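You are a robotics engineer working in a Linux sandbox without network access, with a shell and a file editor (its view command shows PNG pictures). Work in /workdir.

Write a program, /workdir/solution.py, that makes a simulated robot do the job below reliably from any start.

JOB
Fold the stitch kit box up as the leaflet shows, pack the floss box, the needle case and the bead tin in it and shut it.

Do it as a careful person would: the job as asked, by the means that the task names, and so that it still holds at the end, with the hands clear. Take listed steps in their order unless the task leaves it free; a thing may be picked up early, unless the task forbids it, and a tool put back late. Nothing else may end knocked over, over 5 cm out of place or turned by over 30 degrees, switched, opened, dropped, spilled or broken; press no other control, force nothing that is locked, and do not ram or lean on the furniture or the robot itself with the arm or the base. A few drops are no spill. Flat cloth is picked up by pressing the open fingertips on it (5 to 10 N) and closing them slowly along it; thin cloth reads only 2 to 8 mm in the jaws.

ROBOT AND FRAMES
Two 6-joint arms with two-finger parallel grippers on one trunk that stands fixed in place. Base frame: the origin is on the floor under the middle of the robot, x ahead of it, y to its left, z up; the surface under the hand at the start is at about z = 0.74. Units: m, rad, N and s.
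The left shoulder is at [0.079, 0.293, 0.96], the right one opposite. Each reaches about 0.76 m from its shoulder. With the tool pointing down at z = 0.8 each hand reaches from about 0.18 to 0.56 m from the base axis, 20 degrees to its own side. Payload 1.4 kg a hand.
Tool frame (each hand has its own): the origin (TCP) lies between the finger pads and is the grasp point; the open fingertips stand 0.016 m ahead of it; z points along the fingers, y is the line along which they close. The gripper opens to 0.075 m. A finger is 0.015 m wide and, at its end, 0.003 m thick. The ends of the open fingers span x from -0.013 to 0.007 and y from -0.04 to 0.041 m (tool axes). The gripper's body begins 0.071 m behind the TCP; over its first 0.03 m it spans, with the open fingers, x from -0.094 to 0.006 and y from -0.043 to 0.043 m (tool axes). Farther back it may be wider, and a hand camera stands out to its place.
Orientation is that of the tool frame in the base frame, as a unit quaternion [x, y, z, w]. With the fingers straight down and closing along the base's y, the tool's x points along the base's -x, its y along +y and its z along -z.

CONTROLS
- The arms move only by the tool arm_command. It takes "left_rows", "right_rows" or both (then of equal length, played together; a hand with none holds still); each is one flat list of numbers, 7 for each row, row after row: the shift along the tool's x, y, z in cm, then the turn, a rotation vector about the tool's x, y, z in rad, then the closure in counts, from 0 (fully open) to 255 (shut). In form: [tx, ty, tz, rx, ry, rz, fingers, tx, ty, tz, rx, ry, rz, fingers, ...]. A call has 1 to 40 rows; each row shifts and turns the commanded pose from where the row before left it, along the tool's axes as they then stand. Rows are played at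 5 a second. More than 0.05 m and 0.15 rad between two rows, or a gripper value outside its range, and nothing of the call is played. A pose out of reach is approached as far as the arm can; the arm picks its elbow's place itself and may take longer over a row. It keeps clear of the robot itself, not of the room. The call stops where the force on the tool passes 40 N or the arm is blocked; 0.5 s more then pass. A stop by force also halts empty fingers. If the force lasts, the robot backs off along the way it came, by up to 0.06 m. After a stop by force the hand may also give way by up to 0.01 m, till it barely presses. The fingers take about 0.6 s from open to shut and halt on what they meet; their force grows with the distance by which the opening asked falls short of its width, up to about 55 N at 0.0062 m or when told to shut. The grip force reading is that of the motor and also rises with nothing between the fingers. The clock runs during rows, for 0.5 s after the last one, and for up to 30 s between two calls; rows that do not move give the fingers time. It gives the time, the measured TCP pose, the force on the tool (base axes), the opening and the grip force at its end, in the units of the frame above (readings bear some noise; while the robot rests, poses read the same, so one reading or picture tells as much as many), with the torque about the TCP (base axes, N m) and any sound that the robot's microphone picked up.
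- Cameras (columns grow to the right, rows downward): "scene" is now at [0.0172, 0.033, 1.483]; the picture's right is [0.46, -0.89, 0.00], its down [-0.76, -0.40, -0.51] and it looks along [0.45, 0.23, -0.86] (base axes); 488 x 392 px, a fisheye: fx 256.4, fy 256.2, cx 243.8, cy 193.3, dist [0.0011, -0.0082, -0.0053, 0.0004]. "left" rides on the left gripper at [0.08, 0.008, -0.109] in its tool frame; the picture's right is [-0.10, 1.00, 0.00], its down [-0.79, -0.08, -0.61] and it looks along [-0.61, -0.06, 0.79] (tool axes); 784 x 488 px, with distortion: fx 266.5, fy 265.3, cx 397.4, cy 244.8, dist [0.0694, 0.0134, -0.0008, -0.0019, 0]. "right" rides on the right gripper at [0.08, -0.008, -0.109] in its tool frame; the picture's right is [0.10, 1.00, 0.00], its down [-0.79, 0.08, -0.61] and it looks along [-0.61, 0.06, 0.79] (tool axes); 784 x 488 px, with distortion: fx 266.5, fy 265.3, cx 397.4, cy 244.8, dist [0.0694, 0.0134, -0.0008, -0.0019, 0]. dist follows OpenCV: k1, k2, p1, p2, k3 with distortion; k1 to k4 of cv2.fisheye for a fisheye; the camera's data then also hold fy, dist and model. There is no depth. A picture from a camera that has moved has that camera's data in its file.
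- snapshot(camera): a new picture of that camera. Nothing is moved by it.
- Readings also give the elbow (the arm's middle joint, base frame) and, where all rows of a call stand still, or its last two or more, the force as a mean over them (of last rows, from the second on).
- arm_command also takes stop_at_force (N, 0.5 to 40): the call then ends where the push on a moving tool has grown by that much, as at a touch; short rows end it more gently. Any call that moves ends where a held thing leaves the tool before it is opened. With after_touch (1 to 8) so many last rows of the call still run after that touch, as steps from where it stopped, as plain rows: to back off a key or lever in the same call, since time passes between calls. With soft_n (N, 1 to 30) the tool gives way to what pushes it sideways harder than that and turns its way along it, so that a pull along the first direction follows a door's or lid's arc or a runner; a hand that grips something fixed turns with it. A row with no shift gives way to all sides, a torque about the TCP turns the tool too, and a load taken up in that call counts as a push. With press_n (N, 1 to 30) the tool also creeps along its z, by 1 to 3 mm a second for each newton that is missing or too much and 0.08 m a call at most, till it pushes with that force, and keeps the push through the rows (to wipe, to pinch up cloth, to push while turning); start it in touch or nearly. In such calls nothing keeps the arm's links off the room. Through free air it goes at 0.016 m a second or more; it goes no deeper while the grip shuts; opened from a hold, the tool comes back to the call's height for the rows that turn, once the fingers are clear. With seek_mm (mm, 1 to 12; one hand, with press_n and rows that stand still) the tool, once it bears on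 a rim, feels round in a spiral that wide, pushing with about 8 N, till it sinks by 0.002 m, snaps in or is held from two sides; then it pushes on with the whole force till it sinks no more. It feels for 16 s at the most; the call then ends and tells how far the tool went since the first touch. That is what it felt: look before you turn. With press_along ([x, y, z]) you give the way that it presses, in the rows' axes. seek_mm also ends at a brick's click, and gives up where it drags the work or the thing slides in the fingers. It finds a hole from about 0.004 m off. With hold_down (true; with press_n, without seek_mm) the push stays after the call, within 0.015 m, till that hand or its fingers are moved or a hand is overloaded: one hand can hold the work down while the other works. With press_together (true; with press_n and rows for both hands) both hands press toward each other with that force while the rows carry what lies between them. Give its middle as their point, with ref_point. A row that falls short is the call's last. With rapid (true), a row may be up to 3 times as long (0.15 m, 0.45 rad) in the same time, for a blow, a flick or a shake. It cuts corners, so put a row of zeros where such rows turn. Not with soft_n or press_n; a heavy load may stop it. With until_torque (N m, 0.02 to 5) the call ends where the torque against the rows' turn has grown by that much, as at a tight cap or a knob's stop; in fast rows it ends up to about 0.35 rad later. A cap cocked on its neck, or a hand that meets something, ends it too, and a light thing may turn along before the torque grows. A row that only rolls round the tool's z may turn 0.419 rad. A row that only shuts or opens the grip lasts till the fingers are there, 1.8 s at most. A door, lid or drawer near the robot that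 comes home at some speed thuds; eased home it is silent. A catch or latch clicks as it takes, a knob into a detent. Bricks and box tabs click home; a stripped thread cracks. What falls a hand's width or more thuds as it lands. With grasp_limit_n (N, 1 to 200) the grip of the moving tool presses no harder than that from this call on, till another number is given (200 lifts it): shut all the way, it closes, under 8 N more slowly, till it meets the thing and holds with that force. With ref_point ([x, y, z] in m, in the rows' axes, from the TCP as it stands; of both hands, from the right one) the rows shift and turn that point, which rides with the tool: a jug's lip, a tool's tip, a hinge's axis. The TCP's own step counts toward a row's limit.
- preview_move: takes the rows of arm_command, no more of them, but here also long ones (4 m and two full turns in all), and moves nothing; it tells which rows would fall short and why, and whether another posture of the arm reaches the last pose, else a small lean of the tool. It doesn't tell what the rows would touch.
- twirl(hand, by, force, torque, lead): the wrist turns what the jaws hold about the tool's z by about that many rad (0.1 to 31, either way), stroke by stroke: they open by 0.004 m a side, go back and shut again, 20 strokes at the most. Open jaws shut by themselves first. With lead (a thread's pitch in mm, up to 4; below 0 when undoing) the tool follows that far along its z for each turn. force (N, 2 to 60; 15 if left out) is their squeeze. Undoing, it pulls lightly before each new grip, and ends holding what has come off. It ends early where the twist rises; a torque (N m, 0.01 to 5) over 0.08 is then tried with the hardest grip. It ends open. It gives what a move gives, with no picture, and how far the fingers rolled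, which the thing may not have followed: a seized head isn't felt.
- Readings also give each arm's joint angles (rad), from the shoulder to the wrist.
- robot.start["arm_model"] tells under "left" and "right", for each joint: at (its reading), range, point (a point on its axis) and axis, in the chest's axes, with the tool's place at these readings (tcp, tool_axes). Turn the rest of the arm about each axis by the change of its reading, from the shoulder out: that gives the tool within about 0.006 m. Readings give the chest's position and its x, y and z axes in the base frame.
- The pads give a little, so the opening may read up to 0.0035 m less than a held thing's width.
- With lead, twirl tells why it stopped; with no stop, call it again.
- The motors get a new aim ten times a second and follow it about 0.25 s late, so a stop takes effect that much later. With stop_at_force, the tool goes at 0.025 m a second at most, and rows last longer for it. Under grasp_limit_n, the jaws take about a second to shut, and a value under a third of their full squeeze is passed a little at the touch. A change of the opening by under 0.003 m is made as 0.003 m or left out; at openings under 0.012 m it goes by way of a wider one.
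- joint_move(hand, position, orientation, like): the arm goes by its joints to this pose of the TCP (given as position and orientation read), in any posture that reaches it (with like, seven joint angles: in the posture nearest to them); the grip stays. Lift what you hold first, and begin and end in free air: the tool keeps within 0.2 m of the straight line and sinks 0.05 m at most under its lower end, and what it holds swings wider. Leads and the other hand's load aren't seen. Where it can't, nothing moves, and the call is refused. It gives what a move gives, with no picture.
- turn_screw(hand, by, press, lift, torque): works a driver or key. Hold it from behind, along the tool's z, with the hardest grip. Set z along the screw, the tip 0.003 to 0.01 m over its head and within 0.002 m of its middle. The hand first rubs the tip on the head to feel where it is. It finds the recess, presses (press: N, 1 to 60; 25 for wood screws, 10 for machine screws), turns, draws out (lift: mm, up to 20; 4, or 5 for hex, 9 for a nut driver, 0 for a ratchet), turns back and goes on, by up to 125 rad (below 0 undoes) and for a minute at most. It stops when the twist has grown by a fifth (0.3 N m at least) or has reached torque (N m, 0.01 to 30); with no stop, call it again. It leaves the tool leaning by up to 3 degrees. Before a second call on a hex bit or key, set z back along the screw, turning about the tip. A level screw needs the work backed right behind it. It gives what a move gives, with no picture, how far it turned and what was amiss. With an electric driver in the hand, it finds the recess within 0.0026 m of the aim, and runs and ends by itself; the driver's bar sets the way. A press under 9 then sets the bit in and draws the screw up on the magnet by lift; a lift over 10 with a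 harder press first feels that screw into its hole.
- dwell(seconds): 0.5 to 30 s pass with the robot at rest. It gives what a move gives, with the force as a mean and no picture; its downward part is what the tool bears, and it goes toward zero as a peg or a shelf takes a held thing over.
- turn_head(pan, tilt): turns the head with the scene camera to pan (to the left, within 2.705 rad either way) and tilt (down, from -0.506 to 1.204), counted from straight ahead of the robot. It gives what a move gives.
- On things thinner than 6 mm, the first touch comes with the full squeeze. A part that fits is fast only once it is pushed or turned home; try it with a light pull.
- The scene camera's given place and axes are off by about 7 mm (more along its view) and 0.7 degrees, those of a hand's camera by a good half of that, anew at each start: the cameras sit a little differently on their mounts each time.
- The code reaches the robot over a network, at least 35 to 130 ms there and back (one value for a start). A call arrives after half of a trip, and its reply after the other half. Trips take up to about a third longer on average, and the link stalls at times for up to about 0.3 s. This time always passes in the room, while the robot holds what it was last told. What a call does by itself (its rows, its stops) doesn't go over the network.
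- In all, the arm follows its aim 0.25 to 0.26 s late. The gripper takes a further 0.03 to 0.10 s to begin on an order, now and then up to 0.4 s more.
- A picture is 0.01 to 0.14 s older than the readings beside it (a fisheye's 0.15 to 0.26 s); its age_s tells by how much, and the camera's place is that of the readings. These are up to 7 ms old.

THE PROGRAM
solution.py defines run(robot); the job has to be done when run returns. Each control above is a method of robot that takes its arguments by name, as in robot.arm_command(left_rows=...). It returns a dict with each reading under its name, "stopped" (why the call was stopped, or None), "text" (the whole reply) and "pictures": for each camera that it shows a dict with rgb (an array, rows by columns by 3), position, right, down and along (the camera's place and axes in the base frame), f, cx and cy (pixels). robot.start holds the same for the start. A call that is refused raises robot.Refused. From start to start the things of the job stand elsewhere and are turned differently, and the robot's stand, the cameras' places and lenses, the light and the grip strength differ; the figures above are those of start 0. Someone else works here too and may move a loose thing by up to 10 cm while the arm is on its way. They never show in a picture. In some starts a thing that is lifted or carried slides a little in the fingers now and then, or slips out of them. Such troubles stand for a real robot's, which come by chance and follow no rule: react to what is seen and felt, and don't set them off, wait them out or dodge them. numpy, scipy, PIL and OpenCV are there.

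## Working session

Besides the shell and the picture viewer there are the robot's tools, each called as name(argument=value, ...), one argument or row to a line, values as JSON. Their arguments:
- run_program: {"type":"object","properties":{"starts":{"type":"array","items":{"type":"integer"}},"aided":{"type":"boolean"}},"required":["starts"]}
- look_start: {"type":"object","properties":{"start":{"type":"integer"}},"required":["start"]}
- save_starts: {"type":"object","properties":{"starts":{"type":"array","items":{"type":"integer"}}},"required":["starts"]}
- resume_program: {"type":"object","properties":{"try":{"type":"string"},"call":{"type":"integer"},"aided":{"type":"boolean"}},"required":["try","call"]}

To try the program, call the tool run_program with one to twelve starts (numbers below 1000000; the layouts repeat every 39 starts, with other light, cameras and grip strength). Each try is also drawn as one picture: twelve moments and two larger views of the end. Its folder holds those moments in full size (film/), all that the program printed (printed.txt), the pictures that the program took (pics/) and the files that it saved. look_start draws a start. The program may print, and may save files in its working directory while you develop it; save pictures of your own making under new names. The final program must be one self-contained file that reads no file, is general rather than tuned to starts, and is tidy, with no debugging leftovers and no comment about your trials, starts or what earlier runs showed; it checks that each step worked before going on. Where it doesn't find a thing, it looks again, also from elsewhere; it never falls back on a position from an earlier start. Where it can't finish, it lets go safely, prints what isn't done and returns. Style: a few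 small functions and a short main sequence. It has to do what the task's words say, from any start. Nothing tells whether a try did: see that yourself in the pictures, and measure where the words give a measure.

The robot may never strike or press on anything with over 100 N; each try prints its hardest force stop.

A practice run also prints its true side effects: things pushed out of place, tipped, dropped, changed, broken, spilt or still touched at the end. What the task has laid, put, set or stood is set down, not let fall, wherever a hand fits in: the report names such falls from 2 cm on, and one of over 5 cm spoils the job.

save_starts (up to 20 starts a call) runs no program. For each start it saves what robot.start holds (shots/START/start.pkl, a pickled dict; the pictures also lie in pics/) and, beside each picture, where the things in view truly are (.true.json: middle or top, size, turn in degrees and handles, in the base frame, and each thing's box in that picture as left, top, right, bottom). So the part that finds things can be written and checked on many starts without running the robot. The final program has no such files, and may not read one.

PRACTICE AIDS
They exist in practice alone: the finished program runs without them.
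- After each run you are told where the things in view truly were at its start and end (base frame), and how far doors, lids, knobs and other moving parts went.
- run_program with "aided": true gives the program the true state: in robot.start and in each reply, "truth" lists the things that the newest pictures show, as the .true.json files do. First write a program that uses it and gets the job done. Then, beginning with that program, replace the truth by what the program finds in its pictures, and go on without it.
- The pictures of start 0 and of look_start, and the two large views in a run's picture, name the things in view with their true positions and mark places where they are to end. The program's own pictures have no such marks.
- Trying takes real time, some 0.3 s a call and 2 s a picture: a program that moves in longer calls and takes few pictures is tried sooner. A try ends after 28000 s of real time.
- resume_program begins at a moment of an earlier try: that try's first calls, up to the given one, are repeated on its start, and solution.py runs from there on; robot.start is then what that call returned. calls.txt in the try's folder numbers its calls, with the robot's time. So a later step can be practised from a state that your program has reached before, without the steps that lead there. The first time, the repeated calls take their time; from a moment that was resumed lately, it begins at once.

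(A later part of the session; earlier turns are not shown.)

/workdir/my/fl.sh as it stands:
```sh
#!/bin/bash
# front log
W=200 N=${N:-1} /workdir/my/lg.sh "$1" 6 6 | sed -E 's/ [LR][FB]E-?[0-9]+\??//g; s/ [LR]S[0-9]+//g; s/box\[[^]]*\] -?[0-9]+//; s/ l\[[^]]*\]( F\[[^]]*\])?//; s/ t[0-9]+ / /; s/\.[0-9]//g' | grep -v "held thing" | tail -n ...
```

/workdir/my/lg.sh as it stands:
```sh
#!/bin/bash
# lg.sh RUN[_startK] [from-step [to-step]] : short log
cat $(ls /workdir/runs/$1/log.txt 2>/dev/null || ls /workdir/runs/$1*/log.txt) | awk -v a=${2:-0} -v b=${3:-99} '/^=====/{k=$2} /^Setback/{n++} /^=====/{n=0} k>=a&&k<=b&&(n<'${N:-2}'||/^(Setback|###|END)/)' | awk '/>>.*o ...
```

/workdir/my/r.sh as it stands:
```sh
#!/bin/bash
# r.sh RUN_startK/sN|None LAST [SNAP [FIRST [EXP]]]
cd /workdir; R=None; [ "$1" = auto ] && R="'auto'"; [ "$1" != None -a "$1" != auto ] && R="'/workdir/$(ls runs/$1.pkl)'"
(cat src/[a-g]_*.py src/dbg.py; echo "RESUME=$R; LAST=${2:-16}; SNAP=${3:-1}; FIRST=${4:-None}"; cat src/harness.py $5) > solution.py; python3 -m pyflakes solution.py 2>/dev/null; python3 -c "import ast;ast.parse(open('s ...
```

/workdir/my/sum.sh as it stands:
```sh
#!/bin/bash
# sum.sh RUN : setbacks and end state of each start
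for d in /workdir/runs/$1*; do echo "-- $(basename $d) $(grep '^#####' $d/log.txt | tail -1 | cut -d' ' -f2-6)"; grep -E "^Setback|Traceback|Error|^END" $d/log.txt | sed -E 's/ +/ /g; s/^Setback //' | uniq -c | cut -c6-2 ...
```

View /workdir/my/a.png

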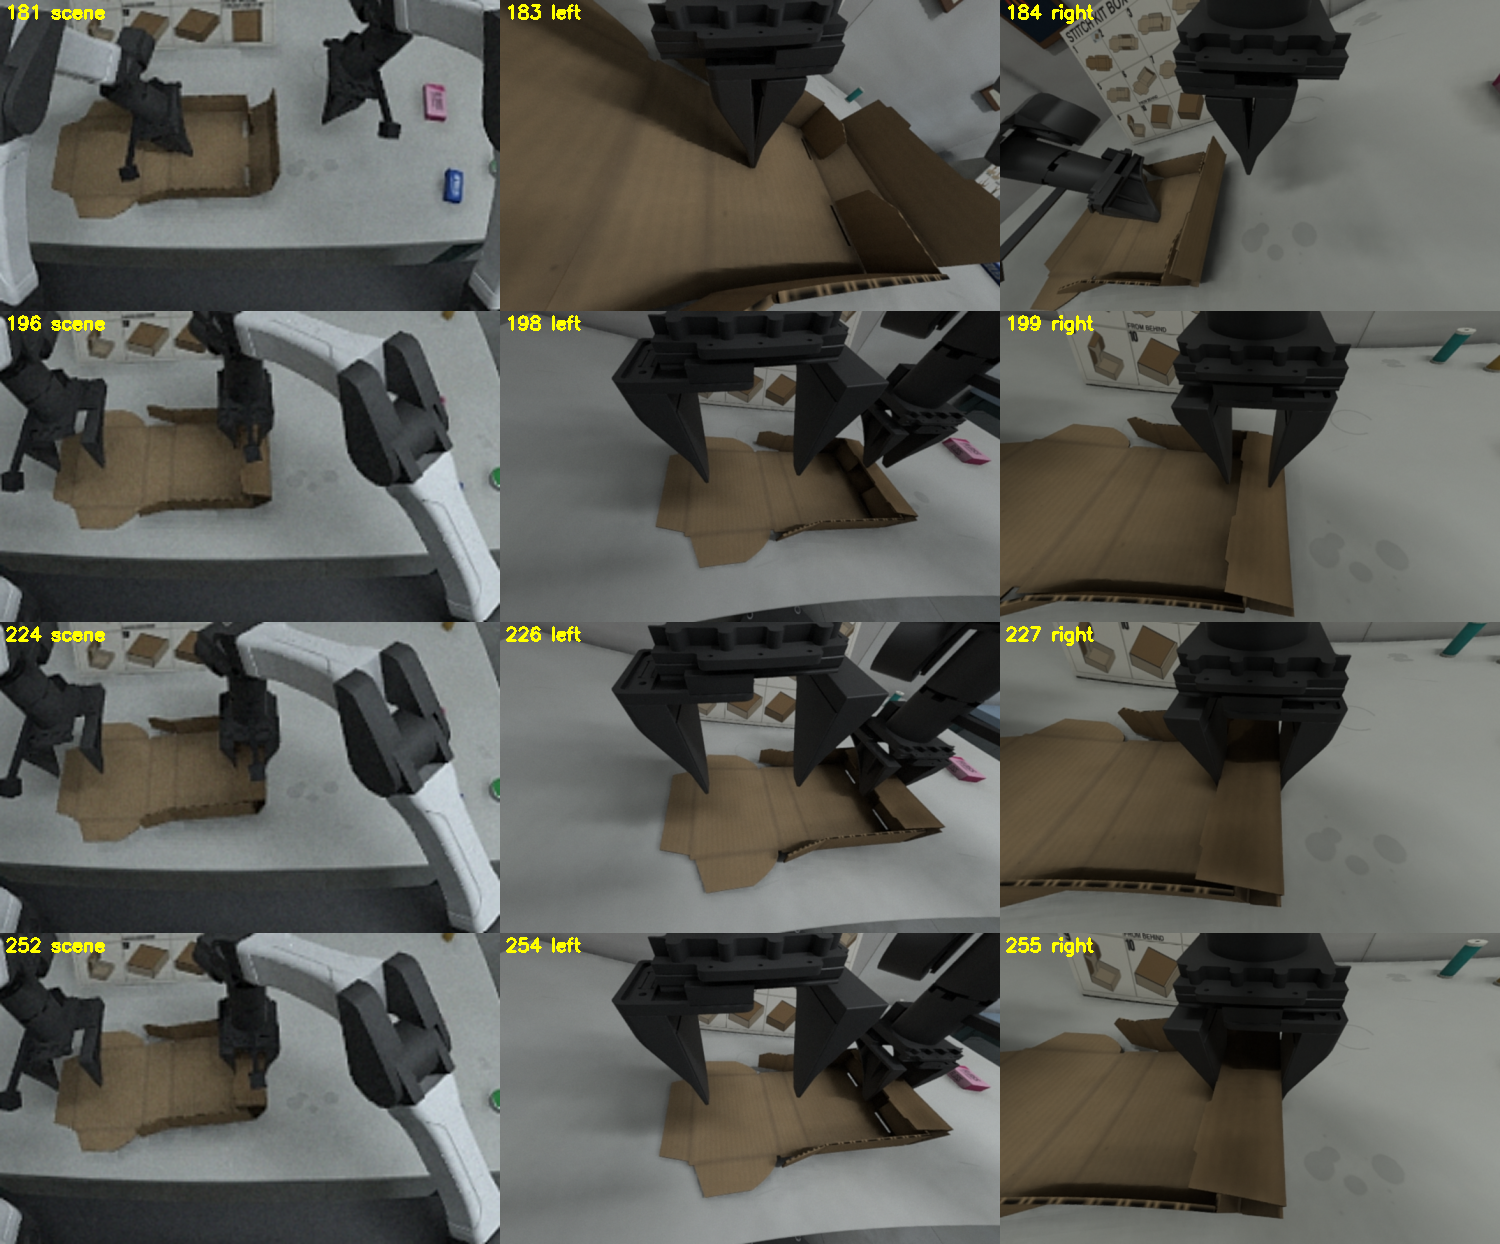

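```bash
cd /workdir; my/r.sh None 16 0; wc -l solution.py
```

```text
1587 solution.py
```

run_program(
  starts=[1015,1016,1035,1018,1019,1042,1043],
  aided=true,
)

```text
start 1015: the program ran to its end; ended at 828 s after 381 calls; force stops 0; side effects: none; picture: runs/075_start1015/film.png
truly, at the start (base frame, m): stitch kit box middle [0.372, 0.085, 0.741], turned -22.0 degrees; floss box middle [0.577, -0.222, 0.75], turned 142.0 degrees; stitch kit box inside top [0.372, 0.086, 0.743], turned -22.0 degrees; needle case middle [0.286, -0.151, 0.748], turned 163.0 degrees; bead tin middle [0.451, -0.123, 0.749], turned -140.0 degrees; stitch kit box left side middle [0.269, 0.127, 0.741], turned to 0.0 degrees (shut 90.0, open 0.0); stitch kit box left back ear middle [0.306, 0.215, 0.741], turned to 0.0 degrees (shut 90.0, open 0.0); stitch kit box left front ear middle [0.232, 0.037, 0.741], turned to -0.0 degrees (shut 90.0, open 0.0); stitch kit box back wall middle [0.408, 0.173, 0.741], turned to -0.0 degrees (shut 90.0, open 0.0); stitch kit box front wall middle [0.335, -0.004, 0.741], turned to -0.0 degrees (shut 90.0, open 0.0); stitch kit box inner wall middle [0.314, -0.054, 0.741], turned to 0.0 degrees (shut 90.0, open 0.0); stitch kit box wall top middle [0.325, -0.029, 0.741], turned to -0.0 degrees (shut 90.0, open 0.0); stitch kit box right side middle [0.474, 0.043, 0.741], turned to 0.0 degrees (shut 90.0, open 0.0); stitch kit box left lid wing middle [0.351, 0.298, 0.741], turned to 0.0 degrees (shut 90.0, open 0.0); stitch kit box lid middle [0.443, 0.257, 0.741], turned to 0.0 degrees (shut 90.0, open 0.0); stitch kit box right front ear middle [0.437, -0.047, 0.741], turned to -0.0 degrees (shut 90.0, open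 0.0)
truly, at the end (base frame, m): stitch kit box middle [0.4, -0.024, 0.741], turned 7.0 degrees; stitch kit box inside top [0.4, -0.022, 0.743], turned 7.0 degrees; stitch kit box wall top middle [0.409, -0.092, 0.79], turned to 84.2 degrees (shut 90.0, open 0.0); stitch kit box front wall middle [0.409, -0.095, 0.766], turned to 89.4 degrees (shut 90.0, open 0.0); stitch kit box inner wall middle [0.408, -0.088, 0.767], turned to 94.9 degrees (shut 90.0, open 0.0); stitch kit box lid flap middle [0.408, -0.083, 0.77], turned to 87.1 degrees (shut 90.0, open 0.0); stitch kit box back wall middle [0.391, 0.049, 0.766], turned to 87.4 degrees (shut 90.0, open 0.0); stitch kit box left side middle [0.315, -0.034, 0.766], turned to 91.2 degrees (shut 90.0, open 0.0); stitch kit box left lid wing middle [0.319, -0.03, 0.771], turned to 90.8 degrees (shut 90.0, open 0.0); stitch kit box left back ear middle [0.333, 0.037, 0.765], turned to 90.1 degrees (shut 90.0, open 0.0); stitch kit box lid middle [0.399, -0.017, 0.79], turned to 92.5 degrees (shut 90.0, open 0.0); stitch kit box right back ear middle [0.451, 0.052, 0.765], turned to 89.7 degrees (shut 90.0, open 0.0); stitch kit box right lid wing middle [0.48, -0.009, 0.772], turned to 94.1 degrees (shut 90.0, open 0.0); stitch kit box right side middle [0.486, -0.013, 0.766], turned to 90.2 degrees (shut 90.0, open 0.0); leaflet middle [0.737, 0.159, 0.873], turned -89.0 degrees
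truly, parts that move: stitch kit box left side turns from 90 (shut) to 0 (open) degrees: 0 at the start, 0 to 146.8 on the way, 91.2 at the end; stitch kit box left back ear turns from 90 (shut) to 0 (open) degrees: 0 at the start, -27.9 to 171.9 on the way, 90.1 at the end; stitch kit box left front ear turns from 90 (shut) to 0 (open) degrees: -0 at the start, -27.9 to 159.4 on the way, 89.6 at the end; stitch kit box back wall turns from 90 (shut) to 0 (open) degrees: -0 at the start, -4 to 90.8 on the way, 87.4 at the end; stitch kit box front wall turns from 90 (shut) to 0 (open) degrees: -0 at the start, -0 to 90.7 on the way, 89.4 at the end; stitch kit box inner wall turns from 90 (shut) to 0 (open) degrees: 0 at the start, -1.2 to 109.2 on the way, 94.9 at the end; stitch kit box wall top turns from 90 (shut) to 0 (open) degrees: -0 at the start, -0 to 97.6 on the way, 84.2 at the end; stitch kit box right side turns from 90 (shut) to 0 (open) degrees: 0 at the start, 0 to 154.6 on the way, 90.2 at the end

start 1016: the program ran to its end; ended at 871 s after 411 calls; force stops 0; side effects: none; picture: runs/075_start1016/film.png
truly, at the start (base frame, m): stitch kit box middle [0.344, 0.082, 0.741], turned 1.0 degrees; floss box middle [0.55, -0.066, 0.75], turned 106.0 degrees; stitch kit box inside top [0.344, 0.084, 0.743], turned 1.0 degrees; needle case middle [0.501, -0.22, 0.748], turned -105.0 degrees; bead tin middle [0.312, -0.303, 0.749], turned 79.0 degrees; stitch kit box left side middle [0.233, 0.081, 0.741], turned to -0.0 degrees (shut 90.0, open 0.0); stitch kit box left front ear middle [0.235, -0.017, 0.741], turned to -0.0 degrees (shut 90.0, open 0.0); stitch kit box front wall middle [0.345, -0.014, 0.741],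 turned to -0.0 degrees (shut 90.0, open 0.0); stitch kit box left back ear middle [0.232, 0.176, 0.741], turned to 0.0 degrees (shut 90.0, open 0.0); stitch kit box wall top middle [0.346, -0.041, 0.741], turned to -0.0 degrees (shut 90.0, open 0.0); stitch kit box back wall middle [0.343, 0.178, 0.741], turned to -0.0 degrees (shut 90.0, open 0.0); stitch kit box inner wall middle [0.346, -0.068, 0.741], turned to 0.0 degrees (shut 90.0, open 0.0); stitch kit box right side middle [0.455, 0.084, 0.741], turned to 0.0 degrees (shut 90.0, open 0.0); stitch kit box right front ear middle [0.456, -0.014, 0.741], turned to -0.0 degrees (shut 90.0, open 0.0); stitch kit box left lid wing middle [0.241, 0.27, 0.741], turned to 0.0 degrees (shut 90.0, open 0.0); stitch kit box right back ear middle [0.453, 0.179, 0.741], turned to 0.0 degrees (shut 90.0, open 0.0)
truly, at the end (base frame, m): stitch kit box middle [0.397, -0.014, 0.741], turned 9.0 degrees; stitch kit box inside top [0.397, -0.012, 0.743], turned 9.0 degrees; stitch kit box wall top middle [0.408, -0.081, 0.79], turned to 83.8 degrees (shut 90.0, open 0.0); stitch kit box front wall middle [0.408, -0.085, 0.766], turned to 89.4 degrees (shut 90.0, open 0.0); stitch kit box inner wall middle [0.407, -0.077, 0.767], turned to 95.3 degrees (shut 90.0, open 0.0); stitch kit box lid flap middle [0.406, -0.073, 0.768], turned to 86.6 degrees (shut 90.0, open 0.0); stitch kit box back wall middle [0.385, 0.058, 0.766], turned to 87.6 degrees (shut 90.0, open 0.0); stitch kit box left back ear middle [0.328, 0.044, 0.765], turned to 91.6 degrees (shut 90.0, open 0.0); stitch kit box right back ear middle [0.445, 0.062, 0.765], turned to 91.7 degrees (shut 90.0, open 0.0); stitch kit box left side middle [0.312,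 -0.027, 0.766], turned to 90.7 degrees (shut 90.0, open 0.0); stitch kit box left lid wing middle [0.316, -0.022, 0.771], turned to 92.5 degrees (shut 90.0, open 0.0); stitch kit box lid middle [0.396, -0.007, 0.789], turned to 93.1 degrees (shut 90.0, open 0.0); stitch kit box right lid wing middle [0.476, 0.003, 0.771], turned to 93.5 degrees (shut 90.0, open 0.0); stitch kit box right side middle [0.482, 0.0, 0.766], turned to 91.0 degrees (shut 90.0, open 0.0)
truly, parts that move: stitch kit box left side turns from 90 (shut) to 0 (open) degrees: -0 at the start, -0 to 154 on the way, 90.7 at the end; stitch kit box left front ear turns from 90 (shut) to 0 (open) degrees: -0 at the start, -55.8 to 142.9 on the way, 89.6 at the end; stitch kit box front wall turns from 90 (shut) to 0 (open) degrees: -0 at the start, -0.1 to 91.2 on the way, 89.4 at the end; stitch kit box left back ear turns from 90 (shut) to 0 (open) degrees: 0 at the start, -55.8 to 172 on the way, 91.6 at the end; stitch kit box wall top turns from 90 (shut) to 0 (open) degrees: -0 at the start, -0 to 97.7 on the way, 83.8 at the end; stitch kit box back wall turns from 90 (shut) to 0 (open) degrees: -0 at the start, -0.9 to 90.8 on the way, 87.6 at the end; stitch kit box inner wall turns from 90 (shut) to 0 (open) degrees: 0 at the start, -1.1 to 109.6 on the way, 95.3 at the end; stitch kit box right side turns from 90 (shut) to 0 (open) degrees: 0 at the start, 0 to 152 on the way, 91 at the end

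start 1035: the program ran to its end; ended at 577 s after 289 calls; force stops 0; side effects: none; picture: runs/075_start1035/film.png
truly, at the start (base frame, m): stitch kit box middle [0.363, 0.151, 0.741], turned 161.0 degrees; floss box middle [0.555, -0.205, 0.75], turned 1.0 degrees; stitch kit box inside top [0.363, 0.15, 0.743], turned 161.0 degrees; needle case middle [0.439, -0.165, 0.748], turned 149.0 degrees; bead tin middle [0.285, -0.236, 0.749], turned -87.0 degrees; stitch kit box right back ear middle [0.228, 0.098, 0.741], turned to 0.0 degrees (shut 90.0, open 0.0); stitch kit box back wall middle [0.332, 0.061, 0.741], turned to -0.0 degrees (shut 90.0, open 0.0); stitch kit box right lid wing middle [0.206, 0.006, 0.741], turned to 0.0 degrees (shut 90.0, open 0.0); stitch kit box lid middle [0.301, -0.024, 0.741], turned to 0.0 degrees (shut 90.0, open 0.0); stitch kit box right side middle [0.259, 0.188, 0.741], turned to 0.0 degrees (shut 90.0, open 0.0); stitch kit box lid flap middle [0.273, -0.106, 0.741], turned to 0.0 degrees (shut 90.0, open 0.0); stitch kit box left back ear middle [0.436, 0.025, 0.741], turned to 0.0 degrees (shut 90.0, open 0.0); stitch kit box left lid wing middle [0.395, -0.061, 0.741], turned to 0.0 degrees (shut 90.0, open 0.0); stitch kit box left side middle [0.468, 0.114, 0.741], turned to 0.0 degrees (shut 90.0, open 0.0); stitch kit box front wall middle [0.395, 0.242, 0.741], turned to -0.0 degrees (shut 90.0, open 0.0); stitch kit box right front ear middle [0.292, 0.28, 0.741], turned to -0.0 degrees (shut 90.0, open 0.0)
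truly, at the end (base frame, m): stitch kit box middle [0.387, 0.067, 0.742], turned 2.0 degrees; floss box middle [0.473, -0.474, 0.75], turned -24.0 degrees; stitch kit box inside top [0.387, 0.069, 0.743], turned 2.0 degrees; needle case middle [0.508, -0.366, 0.748], turned 171.0 degrees; bead tin middle [0.333, -0.365, 0.749], turned -116.0 degrees; stitch kit box left lid wing middle [0.281, 0.253, 0.742], turned to 0.0 degrees (shut 90.0, open 0.0); stitch kit box lid middle [0.382, 0.253, 0.742], turned to 0.1 degrees (shut 90.0, open 0.0); stitch kit box left back ear middle [0.29, 0.158, 0.765], turned to -15.4 degrees (shut 90.0, open 0.0); stitch kit box lid flap middle [0.379, 0.339, 0.742], turned to -0.0 degrees (shut 90.0, open 0.0); stitch kit box back wall middle [0.384, 0.163, 0.742], turned to -0.1 degrees (shut 90.0, open 0.0); stitch kit box right lid wing middle [0.481, 0.259, 0.742], turned to 0.1 degrees (shut 90.0, open 0.0); stitch kit box right back ear middle [0.479, 0.163, 0.765], turned to -18.6 degrees (shut 90.0, open 0.0); stitch kit box left side middle [0.3, 0.064, 0.766], turned to 88.9 degrees (shut 90.0, open 0.0); stitch kit box right side middle [0.474, 0.069, 0.766], turned to 89.7 degrees (shut 90.0, open 0.0); stitch kit box wall top middle [0.389, -0.002, 0.791], turned to 71.0 degrees (shut 90.0, open 0.0); stitch kit box front wall middle [0.389, -0.005, 0.766], turned to 89.3 degrees (shut 90.0, open 0.0)
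truly, parts that move: stitch kit box right back ear turns from 90 (shut) to 0 (open) degrees: 0 at the start, -42.6 to 0.2 on the way, -18.6 at the end; stitch kit box back wall turns from 90 (shut) to 0 (open) degrees: -0 at the start, -0.4 to 0.2 on the way, -0.1 at the end; stitch kit box right lid wing turns from 90 (shut) to 0 (open) degrees: 0 at the start, 0 to 0.1 on the way, 0.1 at the end; stitch kit box lid turns from 90 (shut) to 0 (open) degrees: 0 at the start, -0.2 to 0.1 on the way, 0.1 at the end; stitch kit box right side turns from 90 (shut) to 0 (open) degrees: 0 at the start, 0 to 150.4 on the way, 89.7 at the end; stitch kit box lid flap turns from 90 (shut) to 0 (open) degrees: 0 at the start, 0 to 0 on the way, -0 at the end; stitch kit box left back ear turns from 90 (shut) to 0 (open) degrees: 0 at the start, -33.9 to 0.1 on the way, -15.4 at the end; stitch kit box left lid wing turns from 90 (shut) to 0 (open) degrees: 0 at the start, 0 to 0 on the way, 0 at the end

start 1018: the program ran to its end; ended at 747 s after 354 calls; force stops 0; side effects: none; picture: runs/075_start1018/film.png
truly, at the start (base frame, m): stitch kit box middle [0.436, 0.048, 0.741], turned -1.0 degrees; floss box middle [0.277, -0.214, 0.75], turned 67.0 degrees; stitch kit box inside top [0.436, 0.05, 0.743], turned -1.0 degrees; needle case middle [0.373, -0.355, 0.748], turned 9.0 degrees; bead tin middle [0.365, -0.244, 0.749], turned 149.0 degrees; stitch kit box left side middle [0.325, 0.05, 0.741], turned to 0.0 degrees (shut 90.0, open 0.0); stitch kit box left front ear middle [0.323, -0.047, 0.741], turned to -0.0 degrees (shut 90.0, open 0.0); stitch kit box left back ear middle [0.327, 0.145, 0.741], turned to 0.0 degrees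 (shut 90.0, open 0.0); stitch kit box front wall middle [0.434, -0.047, 0.741], turned to -0.0 degrees (shut 90.0, open 0.0); stitch kit box wall top middle [0.433, -0.075, 0.741], turned to -0.0 degrees (shut 90.0, open 0.0); stitch kit box back wall middle [0.437, 0.144, 0.741], turned to -0.0 degrees (shut 90.0, open 0.0); stitch kit box inner wall middle [0.433, -0.102, 0.741], turned to 0.0 degrees (shut 90.0, open 0.0); stitch kit box left lid wing middle [0.339, 0.239, 0.741], turned to 0.0 degrees (shut 90.0, open 0.0); stitch kit box lid middle [0.439, 0.235, 0.741], turned to -0.0 degrees (shut 90.0, open 0.0); stitch kit box right side middle [0.546, 0.046, 0.741], turned to 0.0 degrees (shut 90.0, open 0.0); stitch kit box right front ear middle [0.544, -0.051, 0.741], turned to -0.0 degrees (shut 90.0, open 0.0)
truly, at the end (base frame, m): stitch kit box middle [0.397, -0.011, 0.741], turned 9.0 degrees; stitch kit box inside top [0.397, -0.009, 0.743], turned 9.0 degrees; stitch kit box wall top middle [0.408, -0.078, 0.79], turned to 84.8 degrees (shut 90.0, open 0.0); stitch kit box front wall middle [0.408, -0.082, 0.766], turned to 89.4 degrees (shut 90.0, open 0.0); stitch kit box inner wall middle [0.407, -0.075, 0.766], turned to 94.3 degrees (shut 90.0, open 0.0); stitch kit box lid flap middle [0.406, -0.07, 0.765], turned to 85.1 degrees (shut 90.0, open 0.0); stitch kit box back wall middle [0.385, 0.061, 0.766], turned to 87.6 degrees (shut 90.0, open 0.0); stitch kit box left back ear middle [0.327, 0.047, 0.765], turned to 90.5 degrees (shut 90.0, open 0.0); stitch kit box right back ear middle [0.445, 0.066, 0.766], turned to 90.5 degrees (shut 90.0, open 0.0); stitch kit box left side middle [0.311, -0.024, 0.766], turned to 90.0 degrees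 (shut 90.0, open 0.0); stitch kit box left lid wing middle [0.316, -0.019, 0.769], turned to 92.5 degrees (shut 90.0, open 0.0); stitch kit box lid middle [0.396, -0.004, 0.787], turned to 94.6 degrees (shut 90.0, open 0.0); stitch kit box right lid wing middle [0.476, 0.007, 0.769], turned to 92.9 degrees (shut 90.0, open 0.0); stitch kit box right side middle [0.482, 0.003, 0.766], turned to 89.9 degrees (shut 90.0, open 0.0)
truly, parts that move: stitch kit box left side turns from 90 (shut) to 0 (open) degrees: 0 at the start, 0 to 155 on the way, 90 at the end; stitch kit box left front ear turns from 90 (shut) to 0 (open) degrees: -0 at the start, -58.6 to 149.4 on the way, 89.6 at the end; stitch kit box left back ear turns from 90 (shut) to 0 (open) degrees: 0 at the start, -58.5 to 172 on the way, 90.5 at the end; stitch kit box front wall turns from 90 (shut) to 0 (open) degrees: -0 at the start, -0 to 90.5 on the way, 89.4 at the end; stitch kit box wall top turns from 90 (shut) to 0 (open) degrees: -0 at the start, -0 to 97.5 on the way, 84.8 at the end; stitch kit box back wall turns from 90 (shut) to 0 (open) degrees: -0 at the start, -1 to 90.8 on the way, 87.6 at the end; stitch kit box inner wall turns from 90 (shut) to 0 (open) degrees: 0 at the start, -0.8 to 109.6 on the way, 94.3 at the end; stitch kit box left lid wing turns from 90 (shut) to 0 (open) degrees: 0 at the start, 0 to 155.4 on the way, 92.5 at the end

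start 1019: the program ran to its end; ended at 812 s after 369 calls; force stops 0; side effects: none; picture: runs/075_start1019/film.png
truly, at the start (base frame, m): stitch kit box middle [0.474, 0.173, 0.741], turned 39.0 degrees; floss box middle [0.518, -0.09, 0.75], turned 1.0 degrees; stitch kit box inside top [0.473, 0.175, 0.743], turned 39.0 degrees; needle case middle [0.69, 0.024, 0.748], turned 83.0 degrees; bead tin middle [0.361, -0.033, 0.749], turned -153.0 degrees; stitch kit box left back ear middle [0.328, 0.178, 0.741], turned to 0.0 degrees (shut 90.0, open 0.0); stitch kit box left lid wing middle [0.277, 0.257, 0.741], turned to 0.0 degrees (shut 90.0, open 0.0); stitch kit box back wall middle [0.414, 0.248, 0.741], turned to -0.0 degrees (shut 90.0, open 0.0); stitch kit box lid middle [0.357, 0.318, 0.741], turned to -0.0 degrees (shut 90.0, open 0.0); stitch kit box left side middle [0.388, 0.104, 0.741], turned to 0.0 degrees (shut 90.0, open 0.0); stitch kit box lid flap middle [0.302, 0.385, 0.741], turned to 0.0 degrees (shut 90.0, open 0.0); stitch kit box left front ear middle [0.45, 0.028, 0.741], turned to -0.0 degrees (shut 90.0, open 0.0); stitch kit box right back ear middle [0.5, 0.317, 0.741], turned to 0.0 degrees (shut 90.0, open 0.0); stitch kit box right lid wing middle [0.432, 0.383, 0.741], turned to 0.0 degrees (shut 90.0, open 0.0); stitch kit box right side middle [0.56, 0.243, 0.741], turned to -0.0 degrees (shut 90.0, open 0.0); stitch kit box front wall middle [0.535, 0.099, 0.741], turned to -0.0 degrees (shut 90.0, open 0.0)
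truly, at the end (base frame, m): stitch kit box middle [0.401, -0.015, 0.741], turned 9.0 degrees; stitch kit box inside top [0.4, -0.013, 0.743], turned 9.0 degrees; stitch kit box wall top middle [0.412, -0.083, 0.79], turned to 84.2 degrees (shut 90.0, open 0.0); stitch kit box front wall middle [0.412, -0.086, 0.766], turned to 89.4 degrees (shut 90.0, open 0.0); stitch kit box inner wall middle [0.411, -0.079, 0.767], turned to 94.9 degrees (shut 90.0, open 0.0); stitch kit box lid flap middle [0.411, -0.074, 0.766], turned to 85.9 degrees (shut 90.0, open 0.0); stitch kit box back wall middle [0.389, 0.057, 0.766], turned to 87.7 degrees (shut 90.0, open 0.0); stitch kit box left back ear middle [0.331, 0.042, 0.766], turned to 91.4 degrees (shut 90.0, open 0.0); stitch kit box left side middle [0.315, -0.029, 0.766], turned to 89.7 degrees (shut 90.0, open 0.0); stitch kit box left lid wing middle [0.319, -0.024, 0.769], turned to 91.1 degrees (shut 90.0, open 0.0); stitch kit box right back ear middle [0.448, 0.062, 0.766], turned to 91.0 degrees (shut 90.0, open 0.0); stitch kit box lid middle [0.4, -0.008, 0.788], turned to 93.9 degrees (shut 90.0, open 0.0); stitch kit box right lid wing middle [0.48, 0.003, 0.769], turned to 93.2 degrees (shut 90.0, open 0.0); stitch kit box right side middle [0.486, -0.001, 0.766], turned to 89.7 degrees (shut 90.0, open 0.0)
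truly, parts that move: stitch kit box left back ear turns from 90 (shut) to 0 (open) degrees: 0 at the start, -73.2 to 172 on the way, 91.4 at the end; stitch kit box left lid wing turns from 90 (shut) to 0 (open) degrees: 0 at the start, -2 to 153.5 on the way, 91.1 at the end; stitch kit box back wall turns from 90 (shut) to 0 (open) degrees: -0 at the start, -1 to 90.7 on the way, 87.7 at the end; stitch kit box lid turns from 90 (shut) to 0 (open) degrees: -0 at the start, -1 to 93.9 on the way, 93.9 at the end; stitch kit box left side turns from 90 (shut) to 0 (open) degrees: 0 at the start, 0 to 159.2 on the way, 89.7 at the end; stitch kit box lid flap turns from 90 (shut) to 0 (open) degrees: 0 at the start, -22.9 to 128.5 on the way, 85.9 at the end; stitch kit box left front ear turns from 90 (shut) to 0 (open) degrees: -0 at the start, -73.3 to 148 on the way, 89.6 at the end; stitch kit box right back ear turns from 90 (shut) to 0 (open) degrees: 0 at the start, -28.6 to 163.2 on the way, 91 at the end

start 1042: the program ran to its end; ended at 200 s after 88 calls; force stops 3, the hardest at 40 N; side effects: none; picture: runs/075_start1042/film.png
truly, at the start (base frame, m): stitch kit box middle [0.363, 0.304, 0.741], turned -178.0 degrees; floss box middle [0.354, -0.146, 0.75], turned -149.0 degrees; stitch kit box inside top [0.363, 0.302, 0.743], turned -178.0 degrees; needle case middle [0.633, -0.051, 0.748], turned 33.0 degrees; bead tin middle [0.376, -0.031, 0.749], turned -89.0 degrees; stitch kit box back wall middle [0.366, 0.208, 0.741], turned to -0.0 degrees (shut 90.0, open 0.0); stitch kit box right back ear middle [0.256, 0.205, 0.741], turned to 0.0 degrees (shut 90.0, open 0.0); stitch kit box right side middle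 [0.253, 0.3, 0.741], turned to 0.0 degrees (shut 90.0, open 0.0); stitch kit box right lid wing middle [0.269, 0.112, 0.741], turned to 0.0 degrees (shut 90.0, open 0.0); stitch kit box lid middle [0.369, 0.118, 0.741], turned to 0.0 degrees (shut 90.0, open 0.0); stitch kit box front wall middle [0.36, 0.399, 0.741], turned to -0.0 degrees (shut 90.0, open 0.0); stitch kit box right front ear middle [0.25, 0.398, 0.741], turned to -0.0 degrees (shut 90.0, open 0.0); stitch kit box left back ear middle [0.477, 0.212, 0.741], turned to 0.0 degrees (shut 90.0, open 0.0); stitch kit box left side middle [0.474, 0.307, 0.741], turned to 0.0 degrees (shut 90.0, open 0.0); stitch kit box wall top middle [0.36, 0.427, 0.741], turned to -0.0 degrees (shut 90.0, open 0.0); stitch kit box left lid wing middle [0.469, 0.118, 0.741], turned to 0.0 degrees (shut 90.0, open 0.0)
truly, at the end (base frame, m): stitch kit box middle [0.363, 0.304, 0.741], turned -178.0 degrees; floss box middle [0.331, -0.347, 0.75], turned 171.0 degrees; stitch kit box inside top [0.363, 0.302, 0.743], turned -178.0 degrees; needle case middle [0.651, -0.063, 0.748], turned 39.0 degrees; bead tin middle [0.516, -0.346, 0.749], turned -135.0 degrees; stitch kit box back wall middle [0.366, 0.208, 0.741], turned to -0.0 degrees (shut 90.0, open 0.0); stitch kit box right side middle [0.253, 0.3, 0.741], turned to 0.0 degrees (shut 90.0, open 0.0); stitch kit box right back ear middle [0.256, 0.205, 0.741], turned to 0.0 degrees (shut 90.0, open 0.0); stitch kit box front wall middle [0.36, 0.399, 0.741], turned to -0.0 degrees (shut 90.0, open 0.0); stitch kit box lid middle [0.369, 0.118, 0.741], turned to 0.0 degrees (shut 90.0, open 0.0); stitch kit box left side middle [0.474, 0.307, 0.741], turned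 to 0.0 degrees (shut 90.0, open 0.0); stitch kit box right front ear middle [0.25, 0.398, 0.741], turned to -0.0 degrees (shut 90.0, open 0.0); stitch kit box left back ear middle [0.477, 0.212, 0.741], turned to 0.0 degrees (shut 90.0, open 0.0); stitch kit box right lid wing middle [0.269, 0.112, 0.741], turned to 0.0 degrees (shut 90.0, open 0.0); stitch kit box wall top middle [0.36, 0.427, 0.741], turned to -0.0 degrees (shut 90.0, open 0.0); stitch kit box inner wall middle [0.359, 0.454, 0.741], turned to 0.0 degrees (shut 90.0, open 0.0)
truly, parts that move: stitch kit box back wall turns from 90 (shut) to 0 (open) degrees: -0 at the start, -0 to -0 on the way, -0 at the end; stitch kit box right back ear turns from 90 (shut) to 0 (open) degrees: 0 at the start, 0 to 0 on the way, 0 at the end; stitch kit box right side turns from 90 (shut) to 0 (open) degrees: 0 at the start, 0 to 0 on the way, 0 at the end; stitch kit box right lid wing turns from 90 (shut) to 0 (open) degrees: 0 at the start, 0 to 0 on the way, 0 at the end; stitch kit box lid turns from 90 (shut) to 0 (open) degrees: 0 at the start, 0 to 0 on the way, 0 at the end; stitch kit box front wall turns from 90 (shut) to 0 (open) degrees: -0 at the start, -0 to -0 on the way, -0 at the end; stitch kit box right front ear turns from 90 (shut) to 0 (open) degrees: -0 at the start, -0 to -0 on the way, -0 at the end; stitch kit box left back ear turns from 90 (shut) to 0 (open) degrees: 0 at the start, 0 to 0 on the way, 0 at the end

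start 1043: the program ran to its end; ended at 826 s after 391 calls; force stops 0; side effects: none; picture: runs/075_start1043/film.png
truly, at the start (base frame, m): stitch kit box middle [0.35, 0.064, 0.741], turned -142.0 degrees; floss box middle [0.269, -0.297, 0.75], turned 59.0 degrees; stitch kit box inside top [0.351, 0.063, 0.743], turned -142.0 degrees; needle case middle [0.456, -0.246, 0.748], turned 178.0 degrees; bead tin middle [0.281, -0.165, 0.749], turned 53.0 degrees; stitch kit box right side middle [0.263, -0.004, 0.741], turned to 0.0 degrees (shut 90.0, open 0.0); stitch kit box right front ear middle [0.203, 0.073, 0.741], turned to -0.0 degrees (shut 90.0, open 0.0); stitch kit box right back ear middle [0.321, -0.079, 0.741], turned to 0.0 degrees (shut 90.0, open 0.0); stitch kit box front wall middle [0.291, 0.14, 0.741], turned to -0.0 degrees (shut 90.0, open 0.0); stitch kit box wall top middle [0.274, 0.161, 0.741], turned to -0.0 degrees (shut 90.0, open 0.0); stitch kit box back wall middle [0.409, -0.011, 0.741], turned to -0.0 degrees (shut 90.0, open 0.0); stitch kit box inner wall middle [0.258, 0.183, 0.741], turned to 0.0 degrees (shut 90.0, open 0.0); stitch kit box right lid wing middle [0.387, -0.147, 0.741], turned to 0.0 degrees (shut 90.0, open 0.0); stitch kit box left side middle [0.437, 0.132, 0.741], turned to 0.0 degrees (shut 90.0, open 0.0); stitch kit box left front ear middle [0.377, 0.209, 0.741], turned to -0.0 degrees (shut 90.0, open 0.0); stitch kit box lid middle [0.465, -0.083, 0.741], turned to 0.0 degrees (shut 90.0, open 0.0)
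truly, at the end (base frame, m): stitch kit box middle [0.395, -0.021, 0.741], turned 9.0 degrees; stitch kit box inside top [0.395, -0.019, 0.743], turned 9.0 degrees; stitch kit box wall top middle [0.406, -0.089, 0.79], turned to 84.2 degrees (shut 90.0, open 0.0); stitch kit box front wall middle [0.407, -0.092, 0.766], turned to 89.4 degrees (shut 90.0, open 0.0); stitch kit box inner wall middle [0.406, -0.085, 0.767], turned to 94.9 degrees (shut 90.0, open 0.0); stitch kit box lid flap middle [0.405, -0.081, 0.769], turned to 86.7 degrees (shut 90.0, open 0.0); stitch kit box back wall middle [0.384, 0.051, 0.766], turned to 87.4 degrees (shut 90.0, open 0.0); stitch kit box left back ear middle [0.326, 0.037, 0.765], turned to 89.7 degrees (shut 90.0, open 0.0); stitch kit box left side middle [0.31, -0.035, 0.766], turned to 90.0 degrees (shut 90.0, open 0.0); stitch kit box left lid wing middle [0.314, -0.03, 0.771], turned to 91.7 degrees (shut 90.0, open 0.0); stitch kit box right back ear middle [0.444, 0.056, 0.765], turned to 89.5 degrees (shut 90.0, open 0.0); stitch kit box lid middle [0.394, -0.014, 0.789], turned to 92.9 degrees (shut 90.0, open 0.0); stitch kit box right lid wing middle [0.475, -0.004, 0.771], turned to 92.7 degrees (shut 90.0, open 0.0); stitch kit box right side middle [0.481, -0.008, 0.766], turned to 90.1 degrees (shut 90.0, open 0.0); leaflet middle [0.688, 0.261, 0.873], turned -78.0 degrees
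truly, parts that move: stitch kit box right side turns from 90 (shut) to 0 (open) degrees: 0 at the start, 0 to 158.5 on the way, 90.1 at the end; stitch kit box right front ear turns from 90 (shut) to 0 (open) degrees: -0 at the start, -70.9 to 154.1 on the way, 89.6 at the end; stitch kit box right back ear turns from 90 (shut) to 0 (open) degrees: 0 at the start, -70.8 to 164.7 on the way, 89.5 at the end; stitch kit box front wall turns from 90 (shut) to 0 (open) degrees: -0 at the start, -0 to 90.6 on the way, 89.4 at the end; stitch kit box wall top turns from 90 (shut) to 0 (open) degrees: -0 at the start, -0.1 to 97.7 on the way, 84.2 at the end; stitch kit box back wall turns from 90 (shut) to 0 (open) degrees: -0 at the start, -1 to 90.8 on the way, 87.4 at the end; stitch kit box inner wall turns from 90 (shut) to 0 (open) degrees: 0 at the start, 0 to 109.5 on the way, 94.9 at the end; stitch kit box right lid wing turns from 90 (shut) to 0 (open) degrees: 0 at the start, -0.1 to 156.7 on the way, 92.7 at the end
```

```bash
cd /workdir; my/sum.sh 075; echo; N=9 W=190 my/lg.sh 075_start1042 1 1 | tail -n +14 | head -60
```

```text
-- 075_start1015 16 call 377 t820 True
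 1 (pack the bead tin): the bead tin is not in the fingers
 1 END box[400. -24. 1.] 7 t0 WT84.2 BW87 LID92 FL87 LLW91 RLW94 fuv[27 22 13]0? nuv[ 23 -26 11]0? buv[-46 -7 12]13?
-- 075_start1016 16 call 407 t863 True
 2 (fold the front over the ears): the box is not seen where it was
 1 END box[397. -14. 1.] 9 t0 WT83.8 IW95.3 BW88 LID93 FL87 LLW92 RLW94 fuv[29 23 13]-1? nuv[ 19 -29 11]0? buv[-45 -6 12]80?
-- 075_start1018 16 call 350 t739 True
 1 END box[397. -11. 1.] 9 t0 WT84.8 BW88 LID95 FL85 LLW92 RLW93 fuv[28 24 13]0? nuv[ 19 -27 11]0? buv[-45 -6 12]-43?
-- 075_start1019 16 call 365 t804 True
 1 END box[401. -15. 1.] 9 t0 WT84.2 BW88 LID94 FL86 LLW91 RLW93 fuv[27 21 13]-1? nuv[ 18 -28 11]0? buv[-44 -9 12]-13?
-- 075_start1035 6 call 285 t570 False
 3 (fold the front over the ears): the box is not seen where it was
 1 (fold the front over the ears): the tabs have not clicked home
 1 END box[387. 67. 2.] 2 t0 FW89.3 WT71.0 IW103.7? LS89 LFE90? LBE-15 RS90 RFE90? RBE-19 f[ 473 -474 10]-24 n[ 508 -366 8]-9 b[ 333 -365 9]64
-- 075_start1042 1 call 84 t192 False
 3 (make room): stopped in row 6 (right hand): the force on the tool passed its limit at 40 N (the readings are from after the stop); the commanded pose is now the measured one
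 1 (make room): the needle case is not in the fingers
 1 END box[363. 304. 1.] -178 t0 f[ 331 -347 10]-9 n[651 -63 8]39 b[ 516 -346 9]45
-- 075_start1043 16 call 387 t818 True
 1 END box[395. -21. 1.] 9 t0 WT84.2 BW87 LID93 FL87 LLW92 RLW93 fuv[25 20 13]1? nuv[ 18 -30 11]0? buv[-48 -9 12]21?

Setback (make room): stopped in row 6 (right hand): the force on the tool passed its limit at 40 N (the readings are from after the stop)
 41 down t86 r[-265.9 366.8 11.4] F[0 0 -3] w31 | f[331 -347 10]-9 n[638 -52 19]34 b[516 -346 9]45
 46 look n367 [366.2 302.5 -178 ] share 0.93 | box[363 304 1] -178
 48 found f[336.7 -349.7 -8.2] n[635.6 -55 36.8] b[520 -346.7 -3.3] | f[331 -347 10]-9 n[632 -54 8]34 b[516 -346 9]45
 51 hover [641 -48.6 34.6] lean 34 | f[331 -347 10]-9 n[632 -54 8]34 b[516 -346 9]45
 52 grasped t111 r[641.4 -55.4 9.2] F[-4 -2 -1] w31 | f[331 -347 10]-9 n[630 -56 8]37 b[516 -346 9]45
 >>55 stopped in row 6 (right hand): the force on the tool passed its limit at 40 N (the readings are from after the stop)
Setback (make room): stopped in row 6 (right hand): the force on the tool passed its limit at 40 N (the readings are from after the stop)
 57 down t125 r[-266.7 370.1 14 ] F[-1 -1 -2] w31 | f[331 -347 10]-9 n[663 -46 50]37t10 b[516 -346 9]45
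 62 look n365 [366.1 302.5 -178 ] share 0.92 | box[363 304 1] -178
 64 found f[336.4 -349.7 -8.3] n[649.4 -53.4 38.6] b[520.1 -346.2 56.7] | f[331 -347 10]-9 n[646 -53 8]38 b[516 -346 9]45
 67 hover [655.6 -44.9 38.7] lean 41 | f[331 -347 10]-9 n[646 -53 8]38 b[516 -346 9]45
 68 grasped t150 r[659.5 -53.3 9.6] F[-2 -2 1] w31 | f[331 -347 10]-9 n[647 -56 9]40 b[516 -346 9]45
 >>71 stopped in row 6 (right hand): the force on the tool passed its limit at 40 N (the readings are from after the stop)
Setback (make room): stopped in row 6 (right hand): the force on the tool passed its limit at 40 N (the readings are from after the stop)
 73 down t164 r[-279.6 368.7 8 ] F[-4 -3 -1] w31 | f[331 -347 10]-9 n[646 -57 9]39 b[516 -346 9]45
 78 look n370 [366 302.5 -178 ] share 0.92 | box[363 304 1] -178
 80 found f[336.7 -349.8 -8.5] n[650.5 -58.3 38.9] b[520.1 -346.3 -3.3] | f[331 -347 10]-9 n[647 -57 8]39 b[516 -346 9]45
 83 hover [657.1 -52.3 39.4] lean 41 | f[331 -347 10]-9 n[647 -57 8]39 b[516 -346 9]45
 84 grasped t192 r[669.7 -53.7 25.7] F[-3 -1 0] | f[331 -347 10]-9 n[651 -63 8]39 b[516 -346 9]45
Setback (make room): the needle case is not in the fingers
##### 1 call 84 t192 False box[363 304 1] -178
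END box[363 304 1] -178 f[331 -347 10]-9 n[651 -63 8]39 b[516 -346 9]45
```

```bash
cd /workdir; N=9 my/fl.sh 075_start1035 80
```

```text
168 look n139 [395 66 2] r[2 -7 -2 -1 0 3] | 
169 in r[-3 -138 1] F[6 14 -6] w60 | 
171 up 51 r[1 -88 55] F[4 4 1] w60 |  WT10 IW-1
174 under r[0 -169 0 ] F[-3 20 -9] |  WT6 IW-3
175 over -0 2 r[-1 -169 1] F[-1 16 -1] |  WT6 IW-3
176 over 5 6 r[0 -169 7] F[-3 17 1] |  WT10
177 over 82 9 r[3 -104 61] F[-1 4 -1] |  FW33 WT62 IW11
184 look n436 [398 88 4] FW1 WT-0 m08 r[1 -5 -4 -1 -1 3] m08 |  FW15 WT33 IW2
Setback (fold the front over the ears): the box is not seen where it was
188 look n364 [397 88 4] share 06 |  FW15? WT33? IW2
192 look n876 [397 88 4] FW12 WT40 r[0 -4 -1 -1 0 3] |  FW15? WT33? IW2
196 look n98 [396 85 4] |  FW15 WT33 IW2
197 gripped w2 |  FW15 WT33 IW2
198 slid w2 |  FW15 WT33 IW2
202 look n381 [387 67 1] |  FW15 WT33 IW2
206 look n125 [387 65 1] |  FW15 WT33 IW2
209 in r[2 -125 5] F[1 19 -8] w61 |  WT30 IW2
211 up 128 r[10 -0 60 ] F[5 4 1] w60 |  FW10 WT76 IW1
214 under r[1 -120 7] F[2 7 -2] |  FW5 WT76 IW1
215 over 16 2 r[1 -118 13] F[1 6 0] |  FW11 WT76 IW1
216 over 33 4 r[1 -113 25] F[7 9 -2] |  FW26 WT76 IW1
217 over 80 5 r[3 -86 49] F[0 5 -2] |  FW56 WT102 IW1
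224 look n562 [387 69 1] FW22 WT88 m02 r[3 -6 -7 -1 -1 3] |  FW26 WT76 IW1
Setback (fold the front over the ears): the box is not seen where it was
228 look n444 [387 68 1] share 08 |  FW26? WT76 IW1
232 look n939 [387 70 1] FW20 WT75 r[1 -5 -3 0 0 3] |  FW26? WT76 IW1
236 look n107 [385 70 2] |  FW26 WT76 IW1
239 under r[1 -108 10] F[5 4 -2] |  FW30 WT76 IW1
240 over 29 2 r[1 -103 18] F[-1 2 2] |  FW41 WT76 IW1
241 over 50 2 r[1 -94 26] F[-1 2 3] |  FW55 WT76 IW1
242 over 68 3 r[0 -84 31 ] F[3 5 2] |  FW70 WT76 IW1
243 over 87 4 r[0 -74 35 ] F[-6 3 3] |  FW87 WT72 IW1
250 look n508 [387 70 1] FW46 WT88 m08 r[2 -6 -7 -1 -1 3] |  FW48 WT72 IW1
Setback (fold the front over the ears): the box is not seen where it was
254 look n372 [387 68 1] share 08 |  FW48? WT72 IW1
258 look n742 [387 75 1] FW36 WT85 r[1 -3 -2 0 0 3] |  FW48? WT72 IW1
262 look n112 [385 72 2] |  FW48 WT72 IW1
264 roll r[-1 -71 49] F[3 2 1] w58 |  FW60 WT83 IW2
265 roll r[-2 -56 37] F[-3 2 -7] w44 |  FW75 WT81 IW32
267 roll r[-4 -56 1] F[-1 -1 -9] w32 |  FW88 WT93 IW58
268 gap24 r[-4 -58 4 ] F[0 -1 0] w24 |  FW88 WT91 IW70
270 gap14 r[-4 -64 4] F[2 2 1] w14 |  FW89 WT70 IW103
271 hook r[-1 -80 14] F[-2 -14 3] w28 |  FW89 WT70 IW104
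272 hook r[-2 -78 1] F[-2 -13 -11] w27 |  FW89 WT70 IW105
273 hook r[-2 -75 3] F[-2 -5 -5] w27 |  FW89 WT70 IW105
 note scan [80, 90, 45]
283 look n101 [385 68 1] r[5 -4 -2 -2 -1 3] |  FW89 WT70 IW104
284 seated r[-3 -65 47] F[1 1 -21] w31 |  FW89 WT71 IW103
Setback (fold the front over the ears): the tabs have not clicked home
##### 6 call 285 False  FW89 WT71 IW103
END  FW89 WT71 IW103? f[473 -474 10]-24 n[508 -366 8]-9 b[333 -365 9]64
```

```bash
cd /workdir; sed -n 1,32p runs/075_start1042/log.txt | cut -c1-220; sed -n 30,60p runs/075_start1042/calls.txt | tr '\n' ';'
```

```text
===== 0 look over the table
  3 look n440 [ 377.9  307.9 -178. ] share 1.03 h[ 4  4 -7  0  0  0] m0.01 | box[363. 304.   1.] -178 t0
 10 look n825 [ 366.3  302.4 -178.2]  h[-3  1 -4  0  0  0] m0.01 l[ 3  2 -1  0 -2  1] m0.01 r[ 4 -1  1  1 -5  2] m0.01 | box[363. 304.   1.] -178 t0
    note edges 210 -398 mounts [ 1.4 -4.2  2.6] [ 0.7 -2.7 -0.7]
##### 0 call 10 t10 True box[363. 304.   1.] -178 t0
===== 1 make room
 12 found f[ 358.6 -146.9   29.4] n[637.4 -51.1  35.8] b[379.9 -32.1 127.3] |  f[ 354 -146   10]31 n[633 -51   8]33 b[376 -31   9]-89
 15 hover [ 355.5 -145.9   30.8] lean 0 |  f[ 354 -146   10]31 n[633 -51   8]33 b[376 -31   9]-89
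 16 grasped   t26 r[ 353.8 -147.8    2.2] F[1 0 0] w41 |  f[ 354 -146   10]31 n[633 -51   8]33 b[376 -31   9]-89
 19 down      t31 r[ 54.1 651.3   5. ] F[ 3 -1 -3] w41 |  f[ 331 -347   11]-9 n[633 -51   8]33 b[376 -31   9]-89
 22 found f[ 336.8 -349.6   -8. ] n[637.4 -51.6  34.7] b[379.7 -32.2  67.5] |  f[ 331 -347   10]-9 n[633 -51   8]33 b[376 -31   9]-89
 25 hover [379.4 -30.2  61.8] lean 0 |  f[ 331 -347   10]-9 n[633 -51   8]33 b[376 -31   9]-89
 26 grasped   t47 r[376.9 -33.5   2.2] F[ 0 -1 -1] w43 |  f[ 331 -347   10]-9 n[633 -51   8]33 b[378 -33   9]-89
 29 down      t54 r[-134.2  659.     1.3] F[-13   2  -5] w43 |  f[ 331 -347   10]-9 n[633 -51   8]33 b[ 516 -346    9]45
 32 found f[ 336.9 -349.4   -8.8] n[637.3 -51.5  34.3] b[ 520.  -346.3  123.5] |  f[ 331 -347   10]-9 n[633 -51   8]33 b[ 516 -346    9]45
 35 hover [642.9 -44.3  33.5] lean 34 |  f[ 331 -347   10]-9 n[633 -51   8]33 b[ 516 -346    9]45
 36 grasped   t72 r[644.  -48.5   9.5] F[-6 -1 -1] w31 |  f[ 331 -347   10]-9 n[633 -51   8]35 b[ 516 -346    9]45
   >>39 stopped in row 6 (right hand): the force on the tool passed its limit at 40 N (the readings are from after the stop); the commanded pose is now the measured one
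Setback (make room): stopped in row 6 (right hand): the force on the tool passed its limit at 40 N (the readings are from after the stop); the commanded pose is now the measured one
 41 down      t86 r[-265.9  366.8   11.4] F[ 0  0 -3] w31 |  f[ 331 -347   10]-9 n[638 -52  19]34 b[ 516 -346    9]45
 46 look n367 [ 366.2  302.5 -178. ] share 0.93 | box[363. 304.   1.] -178 t0
 48 found f[ 336.7 -349.7   -8.2] n[635.6 -55.   36.8] b[ 520.  -346.7   -3.3] |  f[ 331 -347   10]-9 n[632 -54   8]34 b[ 516 -346    9]45
 51 hover [641.  -48.6  34.6] lean 34 |  f[ 331 -347   10]-9 n[632 -54   8]34 b[ 516 -346    9]45
 52 grasped   t111 r[641.4 -55.4   9.2] F[-4 -2 -1] w31 |  f[ 331 -347   10]-9 n[630 -56   8]37 b[ 516 -346    9]45
   >>55 stopped in row 6 (right hand): the force on the tool passed its limit at 40 N (the readings are from after the stop); the commanded pose is now the measured one
Setback (make room): stopped in row 6 (right hand): the force on the tool passed its limit at 40 N (the readings are from after the stop); the commanded pose is now the measured one
 57 down      t125 r[-266.7  370.1   14. ] F[-1 -1 -2] w31 |  f[ 331 -347   10]-9 n[663 -46  50]37t10 b[ 516 -346    9]45
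 62 look n365 [ 366.1  302.5 -178. ] share 0.92 | box[363. 304.   1.] -178 t0
 64 found f[ 336.4 -349.7   -8.3] n[649.4 -53.4  38.6] b[ 520.1 -346.2   56.7] |  f[ 331 -347   10]-9 n[646 -53   8]38 b[ 516 -346    9]45
 67 hover [655.6 -44.9  38.7] lean 41 |  f[ 331 -347   10]-9 n[646 -53   8]38 b[ 516 -346    9]45
 68 grasped   t150 r[659.5 -53.3   9.6] F[-2 -2  1] w31 |  f[ 331 -347   10]-9 n[647 -56   9]40 b[ 516 -346    9]45
   >>71 stopped in row 6 (right hand): the force on the tool passed its limit at 40 N (the readings are from after the stop); the commanded pose is now the measured one
30 56.8 s arm_command;31 59.6 s arm_command;32 59.7 s snapshot;33 63.6 s arm_command;34 65.8 s dwell;35 65.9 s snapshot;36 72.1 s arm_command;37 73.4 s arm_command;38 76.7 s arm_command;39 78.3 s arm_command;40 82.9 s arm_command;41 85.6 s arm_command;42 88.6 s arm_command;43 90.8 s arm_command;44 93.0 s arm_command;45 95.9 s arm_command;46 95.9 s snapshot;47 98.6 s arm_command;48 98.7 s snapshot;49 102.7 s arm_command;50 104.9 s dwell;51 105.0 s snapshot;52 111.1 s arm_command;53 112.4 s arm_command;54 115.8 s arm_command;55 117.5 s arm_command;56 122.2 s arm_command;57 124.8 s arm_command;58 127.7 s arm_command;59 129.8 s arm_command;60 131.9 s arm_command;
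```

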